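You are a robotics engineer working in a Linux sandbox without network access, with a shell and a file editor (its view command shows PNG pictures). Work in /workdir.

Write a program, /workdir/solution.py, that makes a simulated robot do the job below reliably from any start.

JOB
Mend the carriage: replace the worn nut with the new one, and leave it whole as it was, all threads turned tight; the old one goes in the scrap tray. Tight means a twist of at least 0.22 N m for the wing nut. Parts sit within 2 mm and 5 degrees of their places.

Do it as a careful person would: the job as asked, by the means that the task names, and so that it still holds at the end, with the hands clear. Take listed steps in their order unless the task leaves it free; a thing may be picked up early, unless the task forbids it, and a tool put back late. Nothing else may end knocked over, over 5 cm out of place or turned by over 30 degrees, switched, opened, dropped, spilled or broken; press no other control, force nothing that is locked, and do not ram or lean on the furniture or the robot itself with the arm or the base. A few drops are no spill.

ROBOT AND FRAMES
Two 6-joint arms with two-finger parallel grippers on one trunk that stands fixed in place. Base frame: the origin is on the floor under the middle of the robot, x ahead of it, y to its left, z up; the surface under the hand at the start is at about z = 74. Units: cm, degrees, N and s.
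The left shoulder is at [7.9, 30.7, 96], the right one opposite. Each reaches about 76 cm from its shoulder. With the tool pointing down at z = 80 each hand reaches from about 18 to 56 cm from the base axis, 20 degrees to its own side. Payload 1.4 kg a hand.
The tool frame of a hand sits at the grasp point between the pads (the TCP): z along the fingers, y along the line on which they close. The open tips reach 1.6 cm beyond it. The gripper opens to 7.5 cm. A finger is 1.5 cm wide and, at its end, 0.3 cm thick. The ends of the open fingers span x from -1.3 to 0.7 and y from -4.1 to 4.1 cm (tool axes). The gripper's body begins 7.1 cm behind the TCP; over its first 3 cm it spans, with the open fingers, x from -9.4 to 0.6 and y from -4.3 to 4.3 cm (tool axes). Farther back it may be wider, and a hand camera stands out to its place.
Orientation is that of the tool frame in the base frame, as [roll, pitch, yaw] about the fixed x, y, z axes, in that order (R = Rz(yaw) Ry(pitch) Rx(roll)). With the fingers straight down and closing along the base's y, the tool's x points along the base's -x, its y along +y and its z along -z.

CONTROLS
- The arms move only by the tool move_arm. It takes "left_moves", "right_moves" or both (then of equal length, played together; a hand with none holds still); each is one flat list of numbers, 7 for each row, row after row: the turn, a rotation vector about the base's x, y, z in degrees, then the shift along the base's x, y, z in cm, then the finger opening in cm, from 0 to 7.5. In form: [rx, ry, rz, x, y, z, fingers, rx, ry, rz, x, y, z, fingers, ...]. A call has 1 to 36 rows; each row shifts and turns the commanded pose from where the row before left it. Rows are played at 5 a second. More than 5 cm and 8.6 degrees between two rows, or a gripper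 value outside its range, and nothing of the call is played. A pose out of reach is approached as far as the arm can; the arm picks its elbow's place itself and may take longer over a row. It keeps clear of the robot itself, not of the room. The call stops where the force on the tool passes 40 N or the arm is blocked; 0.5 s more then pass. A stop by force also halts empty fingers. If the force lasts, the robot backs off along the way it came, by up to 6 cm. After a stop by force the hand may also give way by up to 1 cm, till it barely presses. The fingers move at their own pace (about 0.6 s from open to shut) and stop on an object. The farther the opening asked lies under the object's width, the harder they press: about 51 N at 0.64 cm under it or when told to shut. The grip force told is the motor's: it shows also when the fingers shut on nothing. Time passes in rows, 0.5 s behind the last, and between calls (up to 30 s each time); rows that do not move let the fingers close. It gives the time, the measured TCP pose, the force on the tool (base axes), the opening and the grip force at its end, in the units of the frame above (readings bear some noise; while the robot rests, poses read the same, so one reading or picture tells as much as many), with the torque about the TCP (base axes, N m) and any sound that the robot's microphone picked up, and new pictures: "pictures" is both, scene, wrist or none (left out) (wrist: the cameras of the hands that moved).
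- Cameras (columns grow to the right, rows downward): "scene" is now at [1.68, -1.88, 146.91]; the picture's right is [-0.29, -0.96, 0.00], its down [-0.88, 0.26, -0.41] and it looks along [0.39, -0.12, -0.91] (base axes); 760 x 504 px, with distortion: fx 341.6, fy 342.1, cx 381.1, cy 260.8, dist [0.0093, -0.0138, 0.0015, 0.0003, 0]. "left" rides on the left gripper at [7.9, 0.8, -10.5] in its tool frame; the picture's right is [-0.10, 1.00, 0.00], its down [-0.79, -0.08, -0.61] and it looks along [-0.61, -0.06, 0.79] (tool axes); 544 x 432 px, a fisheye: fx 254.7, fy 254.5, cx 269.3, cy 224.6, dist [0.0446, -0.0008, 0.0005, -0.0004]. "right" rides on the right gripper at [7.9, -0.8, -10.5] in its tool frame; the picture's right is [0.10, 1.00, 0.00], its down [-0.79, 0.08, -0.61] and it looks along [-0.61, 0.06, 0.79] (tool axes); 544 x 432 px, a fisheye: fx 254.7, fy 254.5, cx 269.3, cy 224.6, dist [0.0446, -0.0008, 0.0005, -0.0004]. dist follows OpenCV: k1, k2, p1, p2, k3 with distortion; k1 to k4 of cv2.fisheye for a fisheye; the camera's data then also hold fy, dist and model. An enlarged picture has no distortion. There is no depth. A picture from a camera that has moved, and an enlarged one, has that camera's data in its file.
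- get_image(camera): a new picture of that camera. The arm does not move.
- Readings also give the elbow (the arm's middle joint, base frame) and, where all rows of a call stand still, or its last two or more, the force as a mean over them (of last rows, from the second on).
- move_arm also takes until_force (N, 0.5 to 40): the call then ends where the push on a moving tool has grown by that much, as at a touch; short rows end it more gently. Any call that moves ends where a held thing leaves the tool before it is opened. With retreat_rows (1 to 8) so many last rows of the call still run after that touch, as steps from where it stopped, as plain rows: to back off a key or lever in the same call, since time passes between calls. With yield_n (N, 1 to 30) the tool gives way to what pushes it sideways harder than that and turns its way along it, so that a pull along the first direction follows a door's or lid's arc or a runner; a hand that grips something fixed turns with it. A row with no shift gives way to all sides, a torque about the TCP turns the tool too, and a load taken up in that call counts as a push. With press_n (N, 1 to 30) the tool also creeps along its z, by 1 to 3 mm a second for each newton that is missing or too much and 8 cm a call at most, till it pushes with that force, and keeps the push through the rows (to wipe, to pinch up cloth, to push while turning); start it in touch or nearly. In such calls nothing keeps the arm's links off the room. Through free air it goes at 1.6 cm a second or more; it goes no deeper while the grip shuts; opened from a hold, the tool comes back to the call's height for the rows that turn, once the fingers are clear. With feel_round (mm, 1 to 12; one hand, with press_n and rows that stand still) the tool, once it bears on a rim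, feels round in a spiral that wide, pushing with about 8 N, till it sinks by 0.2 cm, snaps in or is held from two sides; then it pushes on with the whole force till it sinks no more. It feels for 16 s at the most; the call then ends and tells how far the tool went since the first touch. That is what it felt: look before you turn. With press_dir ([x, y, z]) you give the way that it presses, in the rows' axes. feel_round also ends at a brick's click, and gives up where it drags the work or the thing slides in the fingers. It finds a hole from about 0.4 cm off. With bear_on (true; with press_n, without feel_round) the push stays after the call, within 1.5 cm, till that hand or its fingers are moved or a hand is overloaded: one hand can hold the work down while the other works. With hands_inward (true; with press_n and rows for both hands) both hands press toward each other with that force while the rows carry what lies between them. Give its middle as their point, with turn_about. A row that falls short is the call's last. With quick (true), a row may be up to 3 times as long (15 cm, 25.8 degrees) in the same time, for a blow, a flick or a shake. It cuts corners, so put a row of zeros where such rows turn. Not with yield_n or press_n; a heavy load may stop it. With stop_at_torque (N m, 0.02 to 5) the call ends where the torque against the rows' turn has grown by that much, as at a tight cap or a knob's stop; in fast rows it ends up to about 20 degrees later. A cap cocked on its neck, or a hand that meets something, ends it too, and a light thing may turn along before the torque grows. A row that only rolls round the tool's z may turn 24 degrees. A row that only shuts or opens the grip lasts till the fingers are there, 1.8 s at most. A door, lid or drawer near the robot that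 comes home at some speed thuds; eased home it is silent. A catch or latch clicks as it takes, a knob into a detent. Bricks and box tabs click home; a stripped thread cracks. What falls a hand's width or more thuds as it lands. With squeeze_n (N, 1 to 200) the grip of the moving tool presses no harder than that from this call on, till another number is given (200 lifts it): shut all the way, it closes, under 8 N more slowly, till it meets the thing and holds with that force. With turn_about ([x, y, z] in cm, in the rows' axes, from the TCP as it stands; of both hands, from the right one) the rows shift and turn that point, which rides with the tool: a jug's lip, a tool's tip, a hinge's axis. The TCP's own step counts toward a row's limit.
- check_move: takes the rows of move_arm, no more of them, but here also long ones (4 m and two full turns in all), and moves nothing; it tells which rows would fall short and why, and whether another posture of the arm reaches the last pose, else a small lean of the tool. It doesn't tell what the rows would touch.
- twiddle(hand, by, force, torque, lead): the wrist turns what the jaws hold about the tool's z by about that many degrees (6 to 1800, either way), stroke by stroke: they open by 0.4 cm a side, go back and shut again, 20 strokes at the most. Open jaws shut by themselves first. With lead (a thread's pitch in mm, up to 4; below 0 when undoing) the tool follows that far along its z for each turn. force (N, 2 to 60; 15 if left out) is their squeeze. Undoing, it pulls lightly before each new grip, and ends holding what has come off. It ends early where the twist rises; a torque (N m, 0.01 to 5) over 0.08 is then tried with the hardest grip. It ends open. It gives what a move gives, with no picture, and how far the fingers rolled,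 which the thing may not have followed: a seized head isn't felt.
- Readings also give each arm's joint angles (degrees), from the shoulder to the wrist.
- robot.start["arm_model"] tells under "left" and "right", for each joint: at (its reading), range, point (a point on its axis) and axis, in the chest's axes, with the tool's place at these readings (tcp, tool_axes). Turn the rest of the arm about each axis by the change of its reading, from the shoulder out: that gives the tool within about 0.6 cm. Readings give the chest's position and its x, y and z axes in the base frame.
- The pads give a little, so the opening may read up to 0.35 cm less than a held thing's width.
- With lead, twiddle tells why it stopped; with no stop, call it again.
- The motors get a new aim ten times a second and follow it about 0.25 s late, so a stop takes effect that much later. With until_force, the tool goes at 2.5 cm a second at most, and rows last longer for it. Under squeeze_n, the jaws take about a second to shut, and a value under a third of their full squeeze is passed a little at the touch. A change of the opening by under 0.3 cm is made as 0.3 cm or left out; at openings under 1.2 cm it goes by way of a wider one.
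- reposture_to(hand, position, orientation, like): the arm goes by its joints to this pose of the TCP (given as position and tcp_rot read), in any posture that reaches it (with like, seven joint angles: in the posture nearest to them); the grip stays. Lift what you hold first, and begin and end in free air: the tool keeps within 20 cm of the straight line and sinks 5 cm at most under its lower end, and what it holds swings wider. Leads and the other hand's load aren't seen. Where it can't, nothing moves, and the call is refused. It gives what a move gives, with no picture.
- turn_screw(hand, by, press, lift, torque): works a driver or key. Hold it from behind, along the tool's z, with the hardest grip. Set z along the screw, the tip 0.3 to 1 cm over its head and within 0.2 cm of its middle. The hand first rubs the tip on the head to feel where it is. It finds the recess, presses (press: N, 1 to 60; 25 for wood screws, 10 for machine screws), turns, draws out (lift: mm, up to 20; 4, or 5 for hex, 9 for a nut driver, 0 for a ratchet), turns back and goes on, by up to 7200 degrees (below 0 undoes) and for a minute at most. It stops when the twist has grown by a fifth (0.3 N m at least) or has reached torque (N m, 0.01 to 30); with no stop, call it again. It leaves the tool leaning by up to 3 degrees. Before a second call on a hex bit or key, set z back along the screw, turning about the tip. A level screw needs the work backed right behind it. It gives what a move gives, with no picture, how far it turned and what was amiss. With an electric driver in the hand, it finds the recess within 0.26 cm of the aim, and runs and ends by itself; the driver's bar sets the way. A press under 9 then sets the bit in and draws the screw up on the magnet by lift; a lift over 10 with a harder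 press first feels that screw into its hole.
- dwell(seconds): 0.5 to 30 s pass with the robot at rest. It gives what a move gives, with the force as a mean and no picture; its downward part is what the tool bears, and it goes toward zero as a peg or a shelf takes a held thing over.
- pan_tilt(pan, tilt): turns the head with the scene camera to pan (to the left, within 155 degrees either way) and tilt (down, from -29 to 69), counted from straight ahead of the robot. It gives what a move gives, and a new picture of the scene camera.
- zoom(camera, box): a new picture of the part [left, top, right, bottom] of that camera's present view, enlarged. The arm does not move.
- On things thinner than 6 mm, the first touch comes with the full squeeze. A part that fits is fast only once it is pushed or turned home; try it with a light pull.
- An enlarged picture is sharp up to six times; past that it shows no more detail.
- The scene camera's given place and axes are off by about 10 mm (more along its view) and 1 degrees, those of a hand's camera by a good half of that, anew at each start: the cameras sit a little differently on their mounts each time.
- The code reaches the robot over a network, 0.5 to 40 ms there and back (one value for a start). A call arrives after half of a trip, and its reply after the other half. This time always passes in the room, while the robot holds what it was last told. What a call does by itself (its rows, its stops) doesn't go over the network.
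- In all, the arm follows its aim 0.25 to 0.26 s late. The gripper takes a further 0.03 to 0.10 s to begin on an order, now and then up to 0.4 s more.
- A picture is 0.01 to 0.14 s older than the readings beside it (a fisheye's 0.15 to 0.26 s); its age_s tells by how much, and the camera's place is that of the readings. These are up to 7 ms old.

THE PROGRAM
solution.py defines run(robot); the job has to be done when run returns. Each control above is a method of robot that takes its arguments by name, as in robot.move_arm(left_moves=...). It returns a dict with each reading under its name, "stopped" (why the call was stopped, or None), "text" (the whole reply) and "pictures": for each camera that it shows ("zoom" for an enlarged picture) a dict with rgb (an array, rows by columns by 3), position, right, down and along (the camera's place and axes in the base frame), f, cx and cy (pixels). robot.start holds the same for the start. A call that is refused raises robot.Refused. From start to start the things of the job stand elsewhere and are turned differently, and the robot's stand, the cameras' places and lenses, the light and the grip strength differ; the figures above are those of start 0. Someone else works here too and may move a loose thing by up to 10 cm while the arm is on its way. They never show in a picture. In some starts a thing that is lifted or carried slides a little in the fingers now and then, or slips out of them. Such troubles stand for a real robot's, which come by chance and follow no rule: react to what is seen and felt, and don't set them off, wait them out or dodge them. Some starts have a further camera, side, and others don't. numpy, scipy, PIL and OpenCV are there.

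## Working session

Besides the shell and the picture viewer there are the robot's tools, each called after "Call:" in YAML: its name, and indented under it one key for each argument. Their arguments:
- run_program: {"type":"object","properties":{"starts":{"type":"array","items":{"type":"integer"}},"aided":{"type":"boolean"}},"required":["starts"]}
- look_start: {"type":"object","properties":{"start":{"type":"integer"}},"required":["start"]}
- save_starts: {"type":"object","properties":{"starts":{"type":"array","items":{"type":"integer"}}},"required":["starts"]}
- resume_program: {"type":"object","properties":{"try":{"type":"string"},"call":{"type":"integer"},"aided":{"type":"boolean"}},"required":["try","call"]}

Start 0 reads:
time_s: 0.0
left_position: [29.35, 41.27, 100.27]
left_tcp_rot: [179.3, 0.1, -179.7]
left_wrist_force: [0.5, 1.1, -0.9]
left_torque: [0.04, -0.01, 0.01]
left_grip_width: 7.49
left_gripper_force: 0.1
left_joint angles: [-21.8, 5.8, 0.0, 93.3, 80.6, 90.7, -21.4]
left_elbow: [10.28, 31.68, 122.3]
right_position: [28.51, -17.42, 100.19]
right_tcp_rot: [179.7, 0.0, 179.8]
right_wrist_force: [-0.8, -0.1, -0.1]
right_torque: [0.0, 0.02, -0.02]
right_grip_width: 7.49
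right_gripper_force: 0.0
right_joint angles: [24.9, 5.5, 0.0, 93.9, 80.5, 89.8, 25.1]
right_elbow: [10.11, -28.1, 122.31]
chest position: [-0.02, 0.02, 95.99]
chest axes: [[1.0, 0.0, 0.0], [0.0, 1.0, 0.0], [0.0, 0.0, 1.0]]
head pan, tilt: [-16.6, 66.0]
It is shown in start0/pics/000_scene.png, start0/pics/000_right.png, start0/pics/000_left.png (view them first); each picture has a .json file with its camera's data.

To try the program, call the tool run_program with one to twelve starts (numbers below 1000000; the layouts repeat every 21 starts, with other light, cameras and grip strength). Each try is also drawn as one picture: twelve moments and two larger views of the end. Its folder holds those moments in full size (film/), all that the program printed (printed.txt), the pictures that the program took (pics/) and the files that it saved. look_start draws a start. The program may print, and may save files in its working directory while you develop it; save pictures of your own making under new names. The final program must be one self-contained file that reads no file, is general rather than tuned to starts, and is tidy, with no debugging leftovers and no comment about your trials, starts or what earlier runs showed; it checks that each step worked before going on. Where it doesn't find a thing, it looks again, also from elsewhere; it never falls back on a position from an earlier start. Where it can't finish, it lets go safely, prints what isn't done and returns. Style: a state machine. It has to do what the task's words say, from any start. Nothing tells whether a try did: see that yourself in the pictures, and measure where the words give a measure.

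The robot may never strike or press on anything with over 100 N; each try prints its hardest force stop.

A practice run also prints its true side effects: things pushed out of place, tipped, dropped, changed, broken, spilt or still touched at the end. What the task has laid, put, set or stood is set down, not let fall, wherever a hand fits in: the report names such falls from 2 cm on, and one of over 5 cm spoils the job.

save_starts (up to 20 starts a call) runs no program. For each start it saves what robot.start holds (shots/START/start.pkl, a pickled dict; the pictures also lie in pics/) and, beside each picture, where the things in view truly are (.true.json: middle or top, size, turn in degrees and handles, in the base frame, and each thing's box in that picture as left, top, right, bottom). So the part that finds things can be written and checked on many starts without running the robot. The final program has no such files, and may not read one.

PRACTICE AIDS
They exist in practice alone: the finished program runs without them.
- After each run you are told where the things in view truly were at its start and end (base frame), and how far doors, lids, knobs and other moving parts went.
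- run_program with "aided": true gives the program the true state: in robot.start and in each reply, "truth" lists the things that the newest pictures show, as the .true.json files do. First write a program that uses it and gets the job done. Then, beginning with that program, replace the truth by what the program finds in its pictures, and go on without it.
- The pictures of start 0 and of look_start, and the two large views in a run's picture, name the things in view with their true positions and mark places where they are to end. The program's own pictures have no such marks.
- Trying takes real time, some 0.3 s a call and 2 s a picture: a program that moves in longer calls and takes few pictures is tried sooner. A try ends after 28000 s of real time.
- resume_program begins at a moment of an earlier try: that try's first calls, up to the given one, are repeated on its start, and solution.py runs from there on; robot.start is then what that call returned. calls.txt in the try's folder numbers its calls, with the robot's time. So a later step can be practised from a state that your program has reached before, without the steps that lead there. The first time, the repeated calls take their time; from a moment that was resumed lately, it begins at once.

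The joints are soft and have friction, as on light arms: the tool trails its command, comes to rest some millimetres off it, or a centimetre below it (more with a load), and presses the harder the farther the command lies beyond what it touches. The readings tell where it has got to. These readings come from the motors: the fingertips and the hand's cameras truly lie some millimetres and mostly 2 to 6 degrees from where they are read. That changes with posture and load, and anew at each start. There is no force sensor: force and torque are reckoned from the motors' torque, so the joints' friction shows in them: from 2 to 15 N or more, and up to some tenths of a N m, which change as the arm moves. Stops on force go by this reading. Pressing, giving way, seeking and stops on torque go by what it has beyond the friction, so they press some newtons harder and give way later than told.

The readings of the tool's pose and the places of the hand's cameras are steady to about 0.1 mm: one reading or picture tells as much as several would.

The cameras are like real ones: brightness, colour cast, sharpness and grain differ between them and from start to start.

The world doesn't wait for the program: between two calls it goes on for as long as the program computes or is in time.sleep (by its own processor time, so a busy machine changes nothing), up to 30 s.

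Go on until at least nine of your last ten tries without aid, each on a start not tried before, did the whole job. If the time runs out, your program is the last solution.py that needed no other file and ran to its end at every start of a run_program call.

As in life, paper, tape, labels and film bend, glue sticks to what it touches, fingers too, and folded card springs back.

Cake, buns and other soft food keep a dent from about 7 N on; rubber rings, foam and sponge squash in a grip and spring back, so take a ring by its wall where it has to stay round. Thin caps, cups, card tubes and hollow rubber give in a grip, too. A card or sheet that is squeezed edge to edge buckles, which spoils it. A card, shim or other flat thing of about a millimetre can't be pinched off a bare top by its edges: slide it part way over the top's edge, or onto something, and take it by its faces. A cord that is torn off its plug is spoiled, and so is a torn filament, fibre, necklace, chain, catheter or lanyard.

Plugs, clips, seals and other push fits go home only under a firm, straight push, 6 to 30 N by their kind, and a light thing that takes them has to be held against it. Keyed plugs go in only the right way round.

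```bash
cd /workdir; ls -laR . | head -50; cat start0/pics/*.json; nproc; free -g; python3 -V
```

```text
.:
total 16
drwxr-xr-x  4 agent agent 4096 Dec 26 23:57 .
drwxr-xr-x 22 root  root  4096 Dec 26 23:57 ..
drwxr-xr-x  2 agent agent 4096 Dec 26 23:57 pics
drwxr-xr-x  3 agent agent 4096 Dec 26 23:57 start0

./pics:
total 8
drwxr-xr-x 2 agent agent 4096 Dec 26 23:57 .
drwxr-xr-x 4 agent agent 4096 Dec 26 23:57 ..

./start0:
total 12
drwxr-xr-x 3 agent agent 4096 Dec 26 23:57 .
drwxr-xr-x 4 agent agent 4096 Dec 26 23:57 ..
drwxr-xr-x 2 agent agent 4096 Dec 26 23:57 pics

./start0/pics:
total 1096
drwxr-xr-x 2 agent agent   4096 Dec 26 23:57 .
drwxr-xr-x 3 agent agent   4096 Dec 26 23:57 ..
-rw-r--r-- 1 agent agent    271 Jan  1  1970 000_left.json
-rw-r--r-- 1 agent agent 311020 Jan  1  1970 000_left.png
-rw-r--r-- 1 agent agent    272 Jan  1  1970 000_right.json
-rw-r--r-- 1 agent agent 266431 Jan  1  1970 000_right.png
-rw-r--r-- 1 agent agent    274 Jan  1  1970 000_scene.json
-rw-r--r-- 1 agent agent 517934 Jan  1  1970 000_scene.png
{"position": [21.33, 41.79, 110.74], "right": [0.0921, 0.9957, 0.013], "down": [0.7879, -0.0808, 0.6105], "along": [0.6089, -0.046, -0.7919], "f": 254.7, "cx": 269.3, "cy": 224.6, "fy": 254.5, "dist": [0.0446, -0.0008, 0.0005, -0.0004], "model": "fisheye", "age_s": 0.24}{"position": [20.6, -18.25, 110.56], "right": [-0.0942, 0.9955, 0.005], "down": [0.7882, 0.0716, 0.6111], "along": [0.6081, 0.0615, -0.7915], "f": 254.7, "cx": 269.3, "cy": 224.6, "fy": 254.5, "dist": [0.0446, -0.0008, 0.0005, -0.0004], "model": "fisheye", "age_s": 0.227}{"position": [1.68, -1.88, 146.91], "right": [-0.2861, -0.9582, 0.0], "down": [-0.8755, 0.2614, -0.4064], "along": [0.3895, -0.1163, -0.9137], "f": 341.6, "cx": 381.1, "cy": 260.8, "fy": 342.1, "dist":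 [0.0093, -0.0138, 0.0015, 0.0003, 0], "model": "radial", "age_s": 0.112}2
               total        used        free      shared  buff/cache   available
Mem:               3           0           3           0           0           3
Swap:              0           0           0
Python 3.13.15
```

View /workdir/start0/pics/000_scene.png

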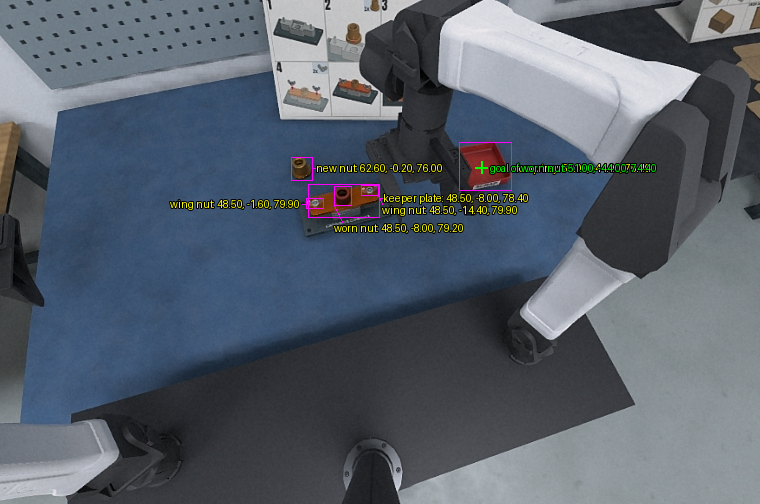

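View /workdir/start0/pics/000_right.png

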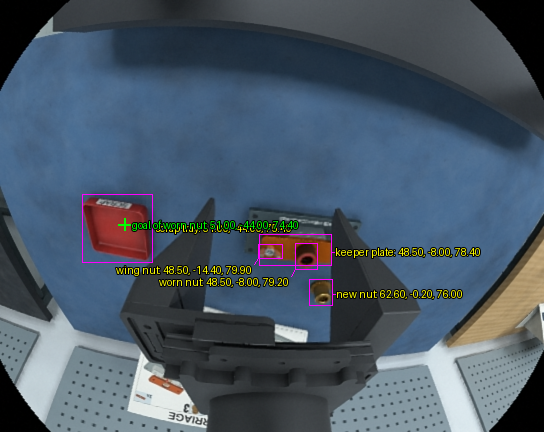

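View /workdir/start0/pics/000_left.png

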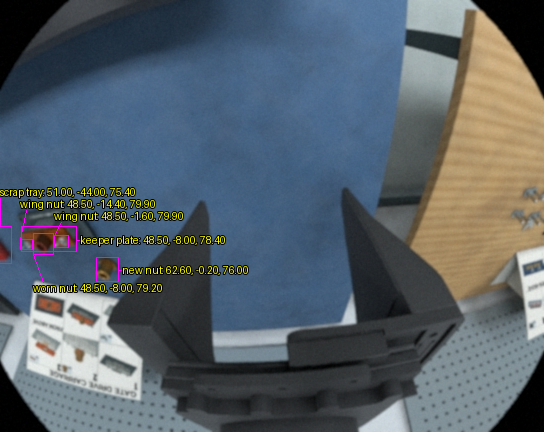

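Call:
save_starts:
  starts: [0,1,2,3,4,5,6,7,8,9,10,11,12,13,14,15,16,17,18,19]

```text
shots/0: start.pkl, pics/000_scene.true.json, pics/000_right.true.json, pics/000_left.true.json
shots/1: start.pkl, pics/000_scene.true.json, pics/000_right.true.json, pics/000_left.true.json
shots/2: start.pkl, pics/000_scene.true.json, pics/000_right.true.json, pics/000_left.true.json
shots/3: start.pkl, pics/000_scene.true.json, pics/000_right.true.json, pics/000_left.true.json, pics/000_side.true.json
shots/4: start.pkl, pics/000_scene.true.json, pics/000_right.true.json, pics/000_left.true.json, pics/000_side.true.json
shots/5: start.pkl, pics/000_scene.true.json, pics/000_right.true.json, pics/000_left.true.json, pics/000_side.true.json
shots/6: start.pkl, pics/000_scene.true.json, pics/000_right.true.json, pics/000_left.true.json
shots/7: start.pkl, pics/000_scene.true.json, pics/000_right.true.json, pics/000_left.true.json, pics/000_side.true.json
shots/8: start.pkl, pics/000_scene.true.json, pics/000_right.true.json, pics/000_left.true.json, pics/000_side.true.json
shots/9: start.pkl, pics/000_scene.true.json, pics/000_right.true.json, pics/000_left.true.json, pics/000_side.true.json
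shots/10: start.pkl, pics/000_scene.true.json, pics/000_right.true.json, pics/000_left.true.json, pics/000_side.true.json
shots/11: start.pkl, pics/000_scene.true.json, pics/000_right.true.json, pics/000_left.true.json
shots/12: start.pkl, pics/000_scene.true.json, pics/000_right.true.json, pics/000_left.true.json, pics/000_side.true.json
shots/13: start.pkl, pics/000_scene.true.json, pics/000_right.true.json, pics/000_left.true.json, pics/000_side.true.json
shots/14: start.pkl, pics/000_scene.true.json, pics/000_right.true.json, pics/000_left.true.json, pics/000_side.true.json
shots/15: start.pkl, pics/000_scene.true.json, pics/000_right.true.json, pics/000_left.true.json, pics/000_side.true.json
shots/16: start.pkl, pics/000_scene.true.json, pics/000_right.true.json, pics/000_left.true.json
shots/17: start.pkl, pics/000_scene.true.json, pics/000_right.true.json, pics/000_left.true.json
shots/18: start.pkl, pics/000_scene.true.json, pics/000_right.true.json, pics/000_left.true.json
shots/19: start.pkl, pics/000_scene.true.json, pics/000_right.true.json, pics/000_left.true.json, pics/000_side.true.json
```

```bash
cd /workdir; cat > solution.py <<'EOF'
import numpy as np, pickle
from PIL import Image
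def run(robot):
    s = robot.start
    print({k:v for k,v in s.items() if k!='pictures'})
    r = robot.pan_tilt(pan=0, tilt=40)
    print(r['text'])
    r = robot.zoom(camera='scene', box=[300,130,520,330])
    print(r['text'])
    r = robot.pan_tilt(pan=-10, tilt=55)
    r = robot.zoom(camera='scene', box=[300,200,440,320])
    r = robot.zoom(camera='right', box=[230,180,380,320])
EOF
```

```text
(no output)
```

Call:
run_program:
  starts: [0]
  aided: true

```text
start 0: the program ran to its end; ended at 3 s after 5 calls; force stops 0; side effects: none; picture: runs/002_start0/film.png
truly, at the start (base frame, cm): new nut middle [62.6, -0.2, 76.0], turned -75.0 degrees; keeper plate middle [48.5, -8.0, 78.4], turned -90.0 degrees; wing nut middle [48.5, -1.6, 79.9], turned -90.0 degrees; wing nut middle [48.5, -14.4, 79.9], turned -90.0 degrees; worn nut middle [48.5, -8.0, 79.2], turned -90.0 degrees; scrap tray top [51.0, -44.0, 74.4], turned -93.0 degrees; scrap tray middle [51.0, -44.0, 75.4], turned -93.0 degrees
truly, at the end (base frame, cm): new nut middle [62.6, -0.2, 76.0], turned -75.0 degrees; keeper plate middle [48.5, -8.0, 78.4], turned -90.0 degrees; wing nut middle [48.5, -1.6, 79.9], turned -90.0 degrees; wing nut middle [48.5, -14.4, 79.9], turned -90.0 degrees; worn nut middle [48.5, -8.0, 79.2], turned -90.0 degrees; scrap tray top [51.0, -44.0, 74.4], turned -93.0 degrees; scrap tray middle [51.0, -44.0, 75.4], turned -93.0 degrees
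: 'worn nut', 'centre': [48.5, -8.0, 79.2], 'size': [4.9, 4.4, 4.0], 'yaw': -90.0, 'tilt': 0, 'foot_top_z': [77.2, 81.2]}, {'name': 'scrap tray', 'top': [51.0, -44.0, 74.4], 'size': [12.4, 11.4], 'yaw': -93.0}, {'name': 'scrap tray', 'centre': [51.0, -44.0, 75.4], 'size': [13.0, 12.0, 2.8], 'yaw': -93.0, 'tilt': 0, 'foot_top_z': [74.0, 76.8]}], 'arm_model': {'left': {'at': [-21.76, 5.81, 0.0, 93.26, 80.61, 90.67, -21.44], 'range': [[-148.0, 173.0], [-88.0, 118.0], [0.0, 0.0], [2.0, 175.0], [-88.0, 88.0], [2.0, 178.0], [-118.0, 118.0]], 'point': [[6.0, 30.0, -4.09], [7.86, 30.74, 0.0], [7.86, 30.74, 0.0], [10.34, 31.73, 26.26], [33.69, 41.05, 28.33], [37.4, 42.53, 20.95], [33.73, 41.11, 17.4]], 'axis': [[0.0, 0.0, -1.0], [-0.3707, 0.9287, 0.0], [0.0, 0.0, 0.0], [-0.3707, 0.9287, 0.0], [-0.3707, 0.9287, 0.0], [0.9287, 0.3707, 0.0056], [-0.0009, -0.013, 0.9999]], 'slides': [False, False, False, False, False, False, False], 'tcp': [29.34, 41.26, 4.29], 'tool_axes': [[-1.0, -0.0056, -0.0009], [-0.0056, 0.9999, 0.0129], [0.0009, 0.013, -0.9999]]}, 'right': {'at': [24.9, 5.45, 0.0, 93.93, 80.51, 89.77, 25.08], 'range': [[-148.0, 173.0], [-88.0, 118.0], [0.0, 0.0], [2.0, 175.0], [-88.0, 88.0], [2.0, 178.0], [-118.0, 118.0]], 'point': [[6.0, -30.0, -4.09], [7.81, -29.16, 0.0], [7.81, -29.16, 0.0], [10.09, -28.1, 26.28], [32.9, -17.51, 28.21], [36.5, -15.84, 20.81], [32.91, -17.49, 17.28]], 'axis': [[0.0, 0.0, 1.0], [-0.421, 0.9071, 0.0], [0.0, 0.0, 0.0], [-0.421, 0.9071, 0.0], [-0.421, 0.9071, 0.0], [-0.9071, -0.421, -0.0019], [0.0, 0.0044, -1.0]], 'slides': [False, False, False, False, False, False, False], 'tcp': [28.51, -17.42, 4.18], 'tool_axes': [[-1.0, 0.0031, 0.0], [0.0031, 1.0, 0.0044], [0.0, 0.0044, -1.0]]}}}
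time_s: 1.3
left_position: [29.35, 41.28, 100.28]
left_tcp_rot: [179.2, 0.0, -179.7]
left_wrist_force: [0.2, 0.6, 0.2]
left_torque: [-0.01, 0.01, 0.01]
left_grip_width: 7.49
left_gripper_force: 0.0
left_joint angles: [-21.8, 5.8, 0.0, 93.3, 80.6, 90.7, -21.4]
left_elbow: [10.28, 31.68, 122.3]
right_position: [28.52, -17.43, 100.19]
right_tcp_rot: [179.7, 0.0, 179.8]
right_wrist_force: [-0.2, -0.1, -0.2]
right_torque: [0.02, 0.02, -0.01]
right_grip_width: 7.49
right_gripper_force: 0.1
right_joint angles: [24.9, 5.4, 0.0, 93.9, 80.5, 89.8, 25.1]
right_elbow: [10.11, -28.1, 122.31]
chest position: [-0.02, 0.02, 95.99]
chest axes: [[1.0, 0.0, 0.0], [0.0, 1.0, 0.0], [0.0, 0.0, 1.0]]
head pan, tilt: [0.0, 40.1]
2.53 times; it has an f, cx and cy of its own
```

```bash
cd /workdir; cat shots/0/pics/000_scene.true.json; ls shots/3/pics; cat shots/3/pics/000_side.json
```

```text
{"time_s": 0.0, "things": [{"name": "new nut", "centre": [62.6, -0.2, 76.0], "size": [4.9, 4.4, 4.0], "yaw": -75.0, "tilt": 0, "foot_top_z": [74.0, 78.0], "box": [291, 157, 312, 180]}, {"name": "keeper plate", "centre": [48.5, -8.0, 78.4], "size": [16.0, 5.0, 0.8], "yaw": -90.0, "tilt": 0, "foot_top_z": [78.0, 78.8], "box": [308, 184, 379, 217]}, {"name": "wing nut", "centre": [48.5, -1.6, 79.9], "size": [3.8, 1.7, 2.2], "yaw": -90.0, "tilt": 0, "foot_top_z": [78.8, 81.0], "box": [306, 198, 323, 208]}, {"name": "wing nut", "centre": [48.5, -14.4, 79.9], "size": [3.8, 1.7, 2.2], "yaw": -90.0, "tilt": 0, "foot_top_z": [78.8, 81.0], "box": [361, 185, 378, 195]}, {"name": "worn nut", "centre": [48.5, -8.0, 79.2], "size": [4.9, 4.4, 4.0], "yaw": -90.0, "tilt": 0, "foot_top_z": [77.2, 81.2], "box": [334, 186, 351, 205]}, {"name": "scrap tray", "top": [51.0, -44.0, 74.4], "size": [12.4, 11.4], "yaw": -93.0},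 {"name": "scrap tray", "centre": [51.0, -44.0, 75.4], "size": [13.0, 12.0, 2.8], "yaw": -93.0, "tilt": 0, "foot_top_z": [74.0, 76.8], "box": [459, 142, 511, 190]}]}000_left.json
000_left.png
000_left.true.json
000_right.json
000_right.png
000_right.true.json
000_scene.json
000_scene.png
000_scene.true.json
000_side.json
000_side.png
000_side.true.json
{"position": [-520.47, -194.13, 215.17], "right": [0.7931, -0.6091, 0.0], "down": [-0.0913, -0.1189, -0.9887], "along": [0.6022, 0.7841, -0.15], "f": 347.4, "cx": 328.0, "cy": 264.0, "age_s": 0.111}
```

```bash
cd /workdir; ls -R runs/002_start0; cat runs/002_start0/calls.txt; head -c 2500 runs/002_start0/printed.txt
```

```text
runs/002_start0:
calls.txt
film
film.png
pics
printed.txt
solution.py

runs/002_start0/film:
00_0s.png
01_0s.png
02_1s.png
03_1s.png
04_1s.png
05_1s.png
06_3s.png
07_3s.png
08_3s.png
09_3s.png
10_3s.png
11_3s.png

runs/002_start0/pics:
000_left.json
000_left.png
000_right.json
000_right.png
000_scene.json
000_scene.png
001_scene.json
001_scene.png
002_zoom.json
002_zoom.png
003_scene.json
003_scene.png
004_zoom.json
004_zoom.png
005_zoom.json
005_zoom.png
1 1.3 s pan_tilt
2 1.4 s zoom
3 2.6 s pan_tilt
4 2.6 s zoom
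5 2.7 s zoom
{'stopped': None, 'text': 'time_s: 0.0\nleft_position: [29.35, 41.27, 100.27]\nleft_tcp_rot: [179.3, 0.1, -179.7]\nleft_wrist_force: [0.5, 1.1, -0.9]\nleft_torque: [0.04, -0.01, 0.01]\nleft_grip_width: 7.49\nleft_gripper_force: 0.1\nleft_joint angles: [-21.8, 5.8, 0.0, 93.3, 80.6, 90.7, -21.4]\nleft_elbow: [10.28, 31.68, 122.3]\nright_position: [28.51, -17.42, 100.19]\nright_tcp_rot: [179.7, 0.0, 179.8]\nright_wrist_force: [-0.8, -0.1, -0.1]\nright_torque: [0.0, 0.02, -0.02]\nright_grip_width: 7.49\nright_gripper_force: 0.0\nright_joint angles: [24.9, 5.5, 0.0, 93.9, 80.5, 89.8, 25.1]\nright_elbow: [10.11, -28.1, 122.31]\nchest position: [-0.02, 0.02, 95.99]\nchest axes: [[1.0, 0.0, 0.0], [0.0, 1.0, 0.0], [0.0, 0.0, 1.0]]\nhead pan, tilt: [-16.6, 66.0]', 'time_s': 0.0, 'left_position': [29.35, 41.27, 100.27], 'left_tcp_rot': [179.3, 0.1, -179.7], 'left_wrist_force': [0.5, 1.1, -0.9], 'left_torque': [0.04, -0.01, 0.01], 'left_grip_width': 7.49, 'left_gripper_force': 0.1, 'left_joint angles': [-21.8, 5.8, 0.0, 93.3, 80.6, 90.7, -21.4], 'left_elbow': [10.28, 31.68, 122.3], 'right_position': [28.51, -17.42, 100.19], 'right_tcp_rot': [179.7, 0.0, 179.8], 'right_wrist_force': [-0.8, -0.1, -0.1], 'right_torque': [0.0, 0.02, -0.02], 'right_grip_width': 7.49, 'right_gripper_force': 0.0, 'right_joint angles': [24.9, 5.5, 0.0, 93.9, 80.5, 89.8, 25.1], 'right_elbow': [10.11, -28.1, 122.31], 'chest position': [-0.02, 0.02, 95.99], 'chest axes': [[1.0, 0.0, 0.0], [0.0, 1.0, 0.0], [0.0, 0.0, 1.0]], 'head pan, tilt': [-16.6, 66.0], 'truth': [{'name': 'new nut', 'centre': [62.6, -0.2, 76.0], 'size': [4.9, 4.4, 4.0], 'yaw': -75.0, 'tilt': 0, 'foot_top_z': [74.0, 78.0]}, {'name': 'keeper plate', 'centre': [48.5, -8.0, 78.4], 'size': [16.0, 5.0, 0.8], 'yaw': -90.0, 'tilt': 0, 'foot_top_z':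 [78.0, 78.8]}, {'name': 'wing nut', 'centre': [48.5, -1.6, 79.9], 'size': [3.8, 1.7, 2.2], 'yaw': -90.0, 'tilt': 0, 'foot_top_z': [78.8, 81.0]}, {'name': 'wing nut', 'centre': [48.5, -14.4, 79.9], 'size': [3.8, 1.7, 2.2], 'yaw': -90.0, 'tilt': 0, 'foot_top_z': [78.8, 81.0]}, {'name': 'worn nut', 'centre': [48.5, -8.0, 79.2], 'size': [4.9, 4.4, 4.0], 'yaw': -90.0, 'tilt': 0, 'foot_top_z': [77.2, 81.2]}, {'name': 'scrap tray', 'top': [51.0, -44.0, 74.4], 'size': [12.4, 11.4], 'yaw': -93.0}, {'name': 'scrap tray', 'centre': [51.0, -44.0, 75.4], 'size': [13.0, 12.0, 2.8], 'yaw': -93.0, 'tilt': 0, 'foot_top_z': [74.0, 76.8]}], 'arm_model': {'left': {'at': [-21.76, 5.81, 0.0, 93.26, 80.61, 90.67,
```

View /workdir/runs/002_start0/film.png

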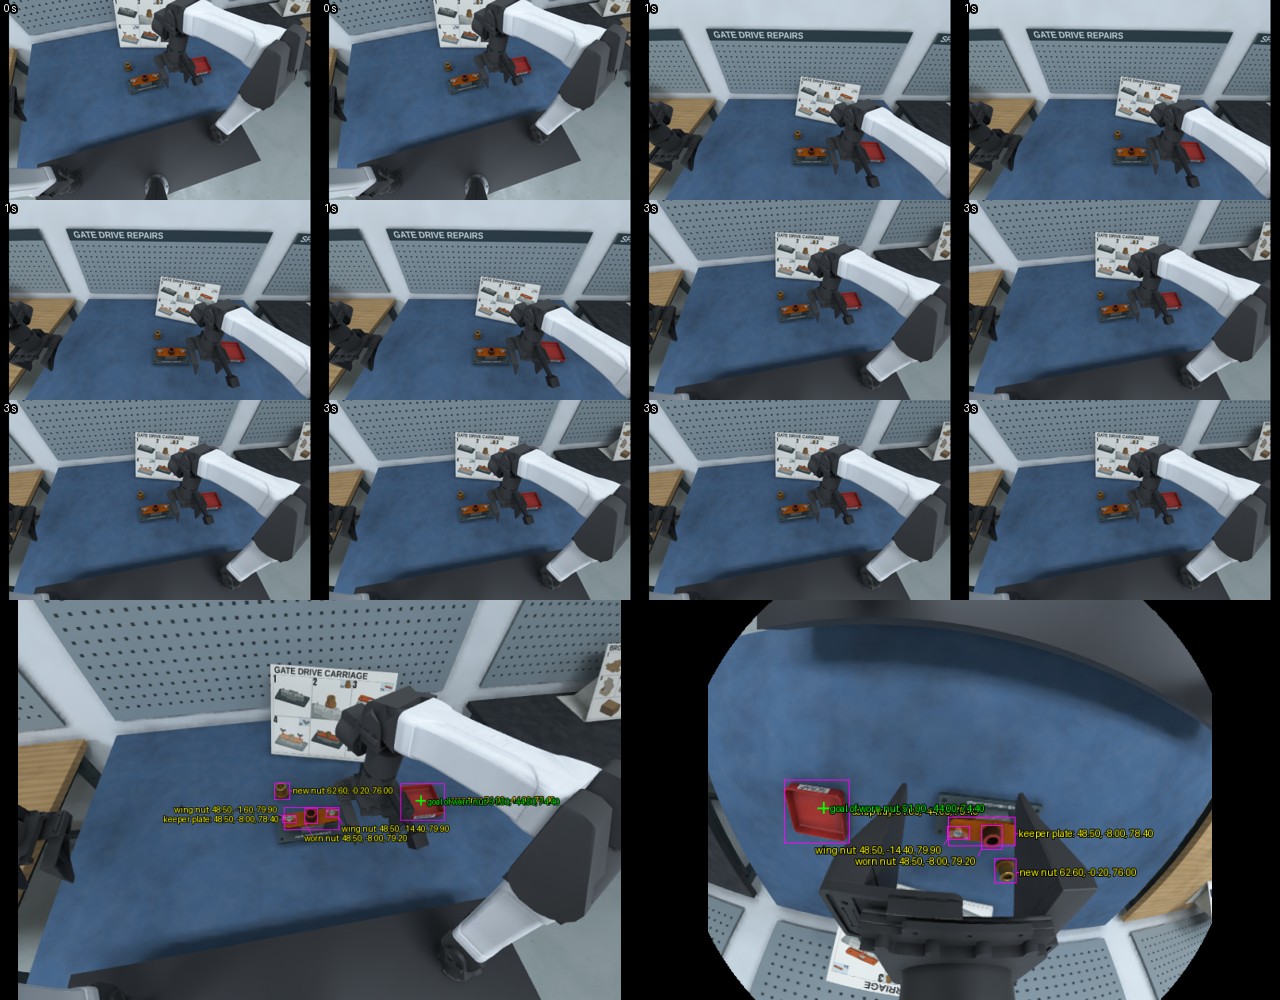

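```bash
cd /workdir; cat > lay.py <<'EOF'
import json,pickle,glob
for s in range(20):
    d=pickle.load(open(f'shots/{s}/start.pkl','rb'))
    th={}
    for c in ['scene','right','left']:
        t=json.load(open(f'shots/{s}/pics/000_{c}.true.json'))['things']
        for x in t:
            if 'centre' in x: th[(x['name'],tuple(x['centre']))]=x
    print(s, d['head pan, tilt'], d['left_position'], d['right_position'], d['chest position'], list(d['pictures']))
    for k,x in th.items(): print('    ',x['name'],x['centre'],x['size'],x['yaw'],x['foot_top_z'])
EOF
python3 lay.py
python3 -c "
from PIL import Image
W=Image.new('RGB',(380*5,252*4))
for s in range(20):
    W.paste(Image.open(f'shots/{s}/pics/000_scene.png').resize((380,252)),((s%5)*380,(s//5)*252))
W.save('pics/all_scene.png')
"
```

```text
0 [-16.6, 66.0] [29.35, 41.27, 100.27] [28.51, -17.42, 100.19] [-0.02, 0.02, 95.99] ['scene', 'right', 'left']
     new nut [62.6, -0.2, 76.0] [4.9, 4.4, 4.0] -75.0 [74.0, 78.0]
     keeper plate [48.5, -8.0, 78.4] [16.0, 5.0, 0.8] -90.0 [78.0, 78.8]
     wing nut [48.5, -1.6, 79.9] [3.8, 1.7, 2.2] -90.0 [78.8, 81.0]
     wing nut [48.5, -14.4, 79.9] [3.8, 1.7, 2.2] -90.0 [78.8, 81.0]
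     worn nut [48.5, -8.0, 79.2] [4.9, 4.4, 4.0] -90.0 [77.2, 81.2]
     scrap tray [51.0, -44.0, 75.4] [13.0, 12.0, 2.8] -93.0 [74.0, 76.8]
1 [-4.4, 57.9] [28.35, 43.02, 98.08] [33.29, -21.01, 97.92] [0.0, 0.0, 95.99] ['scene', 'right', 'left']
     new nut [50.1, 30.9, 76.0] [4.9, 4.4, 4.0] -16.0 [74.0, 78.0]
     keeper plate [48.5, -8.0, 78.4] [16.0, 5.0, 0.8] -90.0 [78.0, 78.8]
     wing nut [48.5, -1.6, 79.9] [3.8, 1.7, 2.2] -90.0 [78.8, 81.0]
     wing nut [48.5, -14.4, 79.9] [3.8, 1.7, 2.2] -90.0 [78.8, 81.0]
     worn nut [48.5, -8.0, 79.2] [4.9, 4.4, 4.0] -90.0 [77.2, 81.2]
     scrap tray [51.0, -44.0, 75.4] [13.0, 12.0, 2.8] -93.0 [74.0, 76.8]
     leaflet [72.0, -8.3, 87.3] [42.0, 19.3, 26.5] -110.0 [74.0, 100.5]
2 [-17.9, 55.8] [32.01, 10.11, 97.95] [34.08, -19.97, 97.91] [0.02, 0.0, 96.0] ['scene', 'right', 'left']
     new nut [63.4, 18.3, 76.0] [4.9, 4.4, 4.0] -161.0 [74.0, 78.0]
     keeper plate [48.5, -3.0, 78.4] [16.0, 5.0, 0.8] -90.0 [78.0, 78.8]
     wing nut [48.5, 3.4, 79.9] [3.8, 1.7, 2.2] -90.0 [78.8, 81.0]
     wing nut [48.5, -9.4, 79.9] [3.8, 1.7, 2.2] -90.0 [78.8, 81.0]
     worn nut [48.5, -3.0, 79.2] [4.9, 4.4, 4.0] -90.0 [77.2, 81.2]
     scrap tray [51.0, -39.0, 75.4] [13.0, 12.0, 2.8] -93.0 [74.0, 76.8]Traceback (most recent call last):
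  File "/workdir/lay.py", line 9, in <module>
    print(s, d['head pan, tilt'], d['left_position'], d['right_position'], d['chest position'], list(d['pictures']))
             ~^^^^^^^^^^^^^^^^^^
KeyError: 'head pan, tilt'
```

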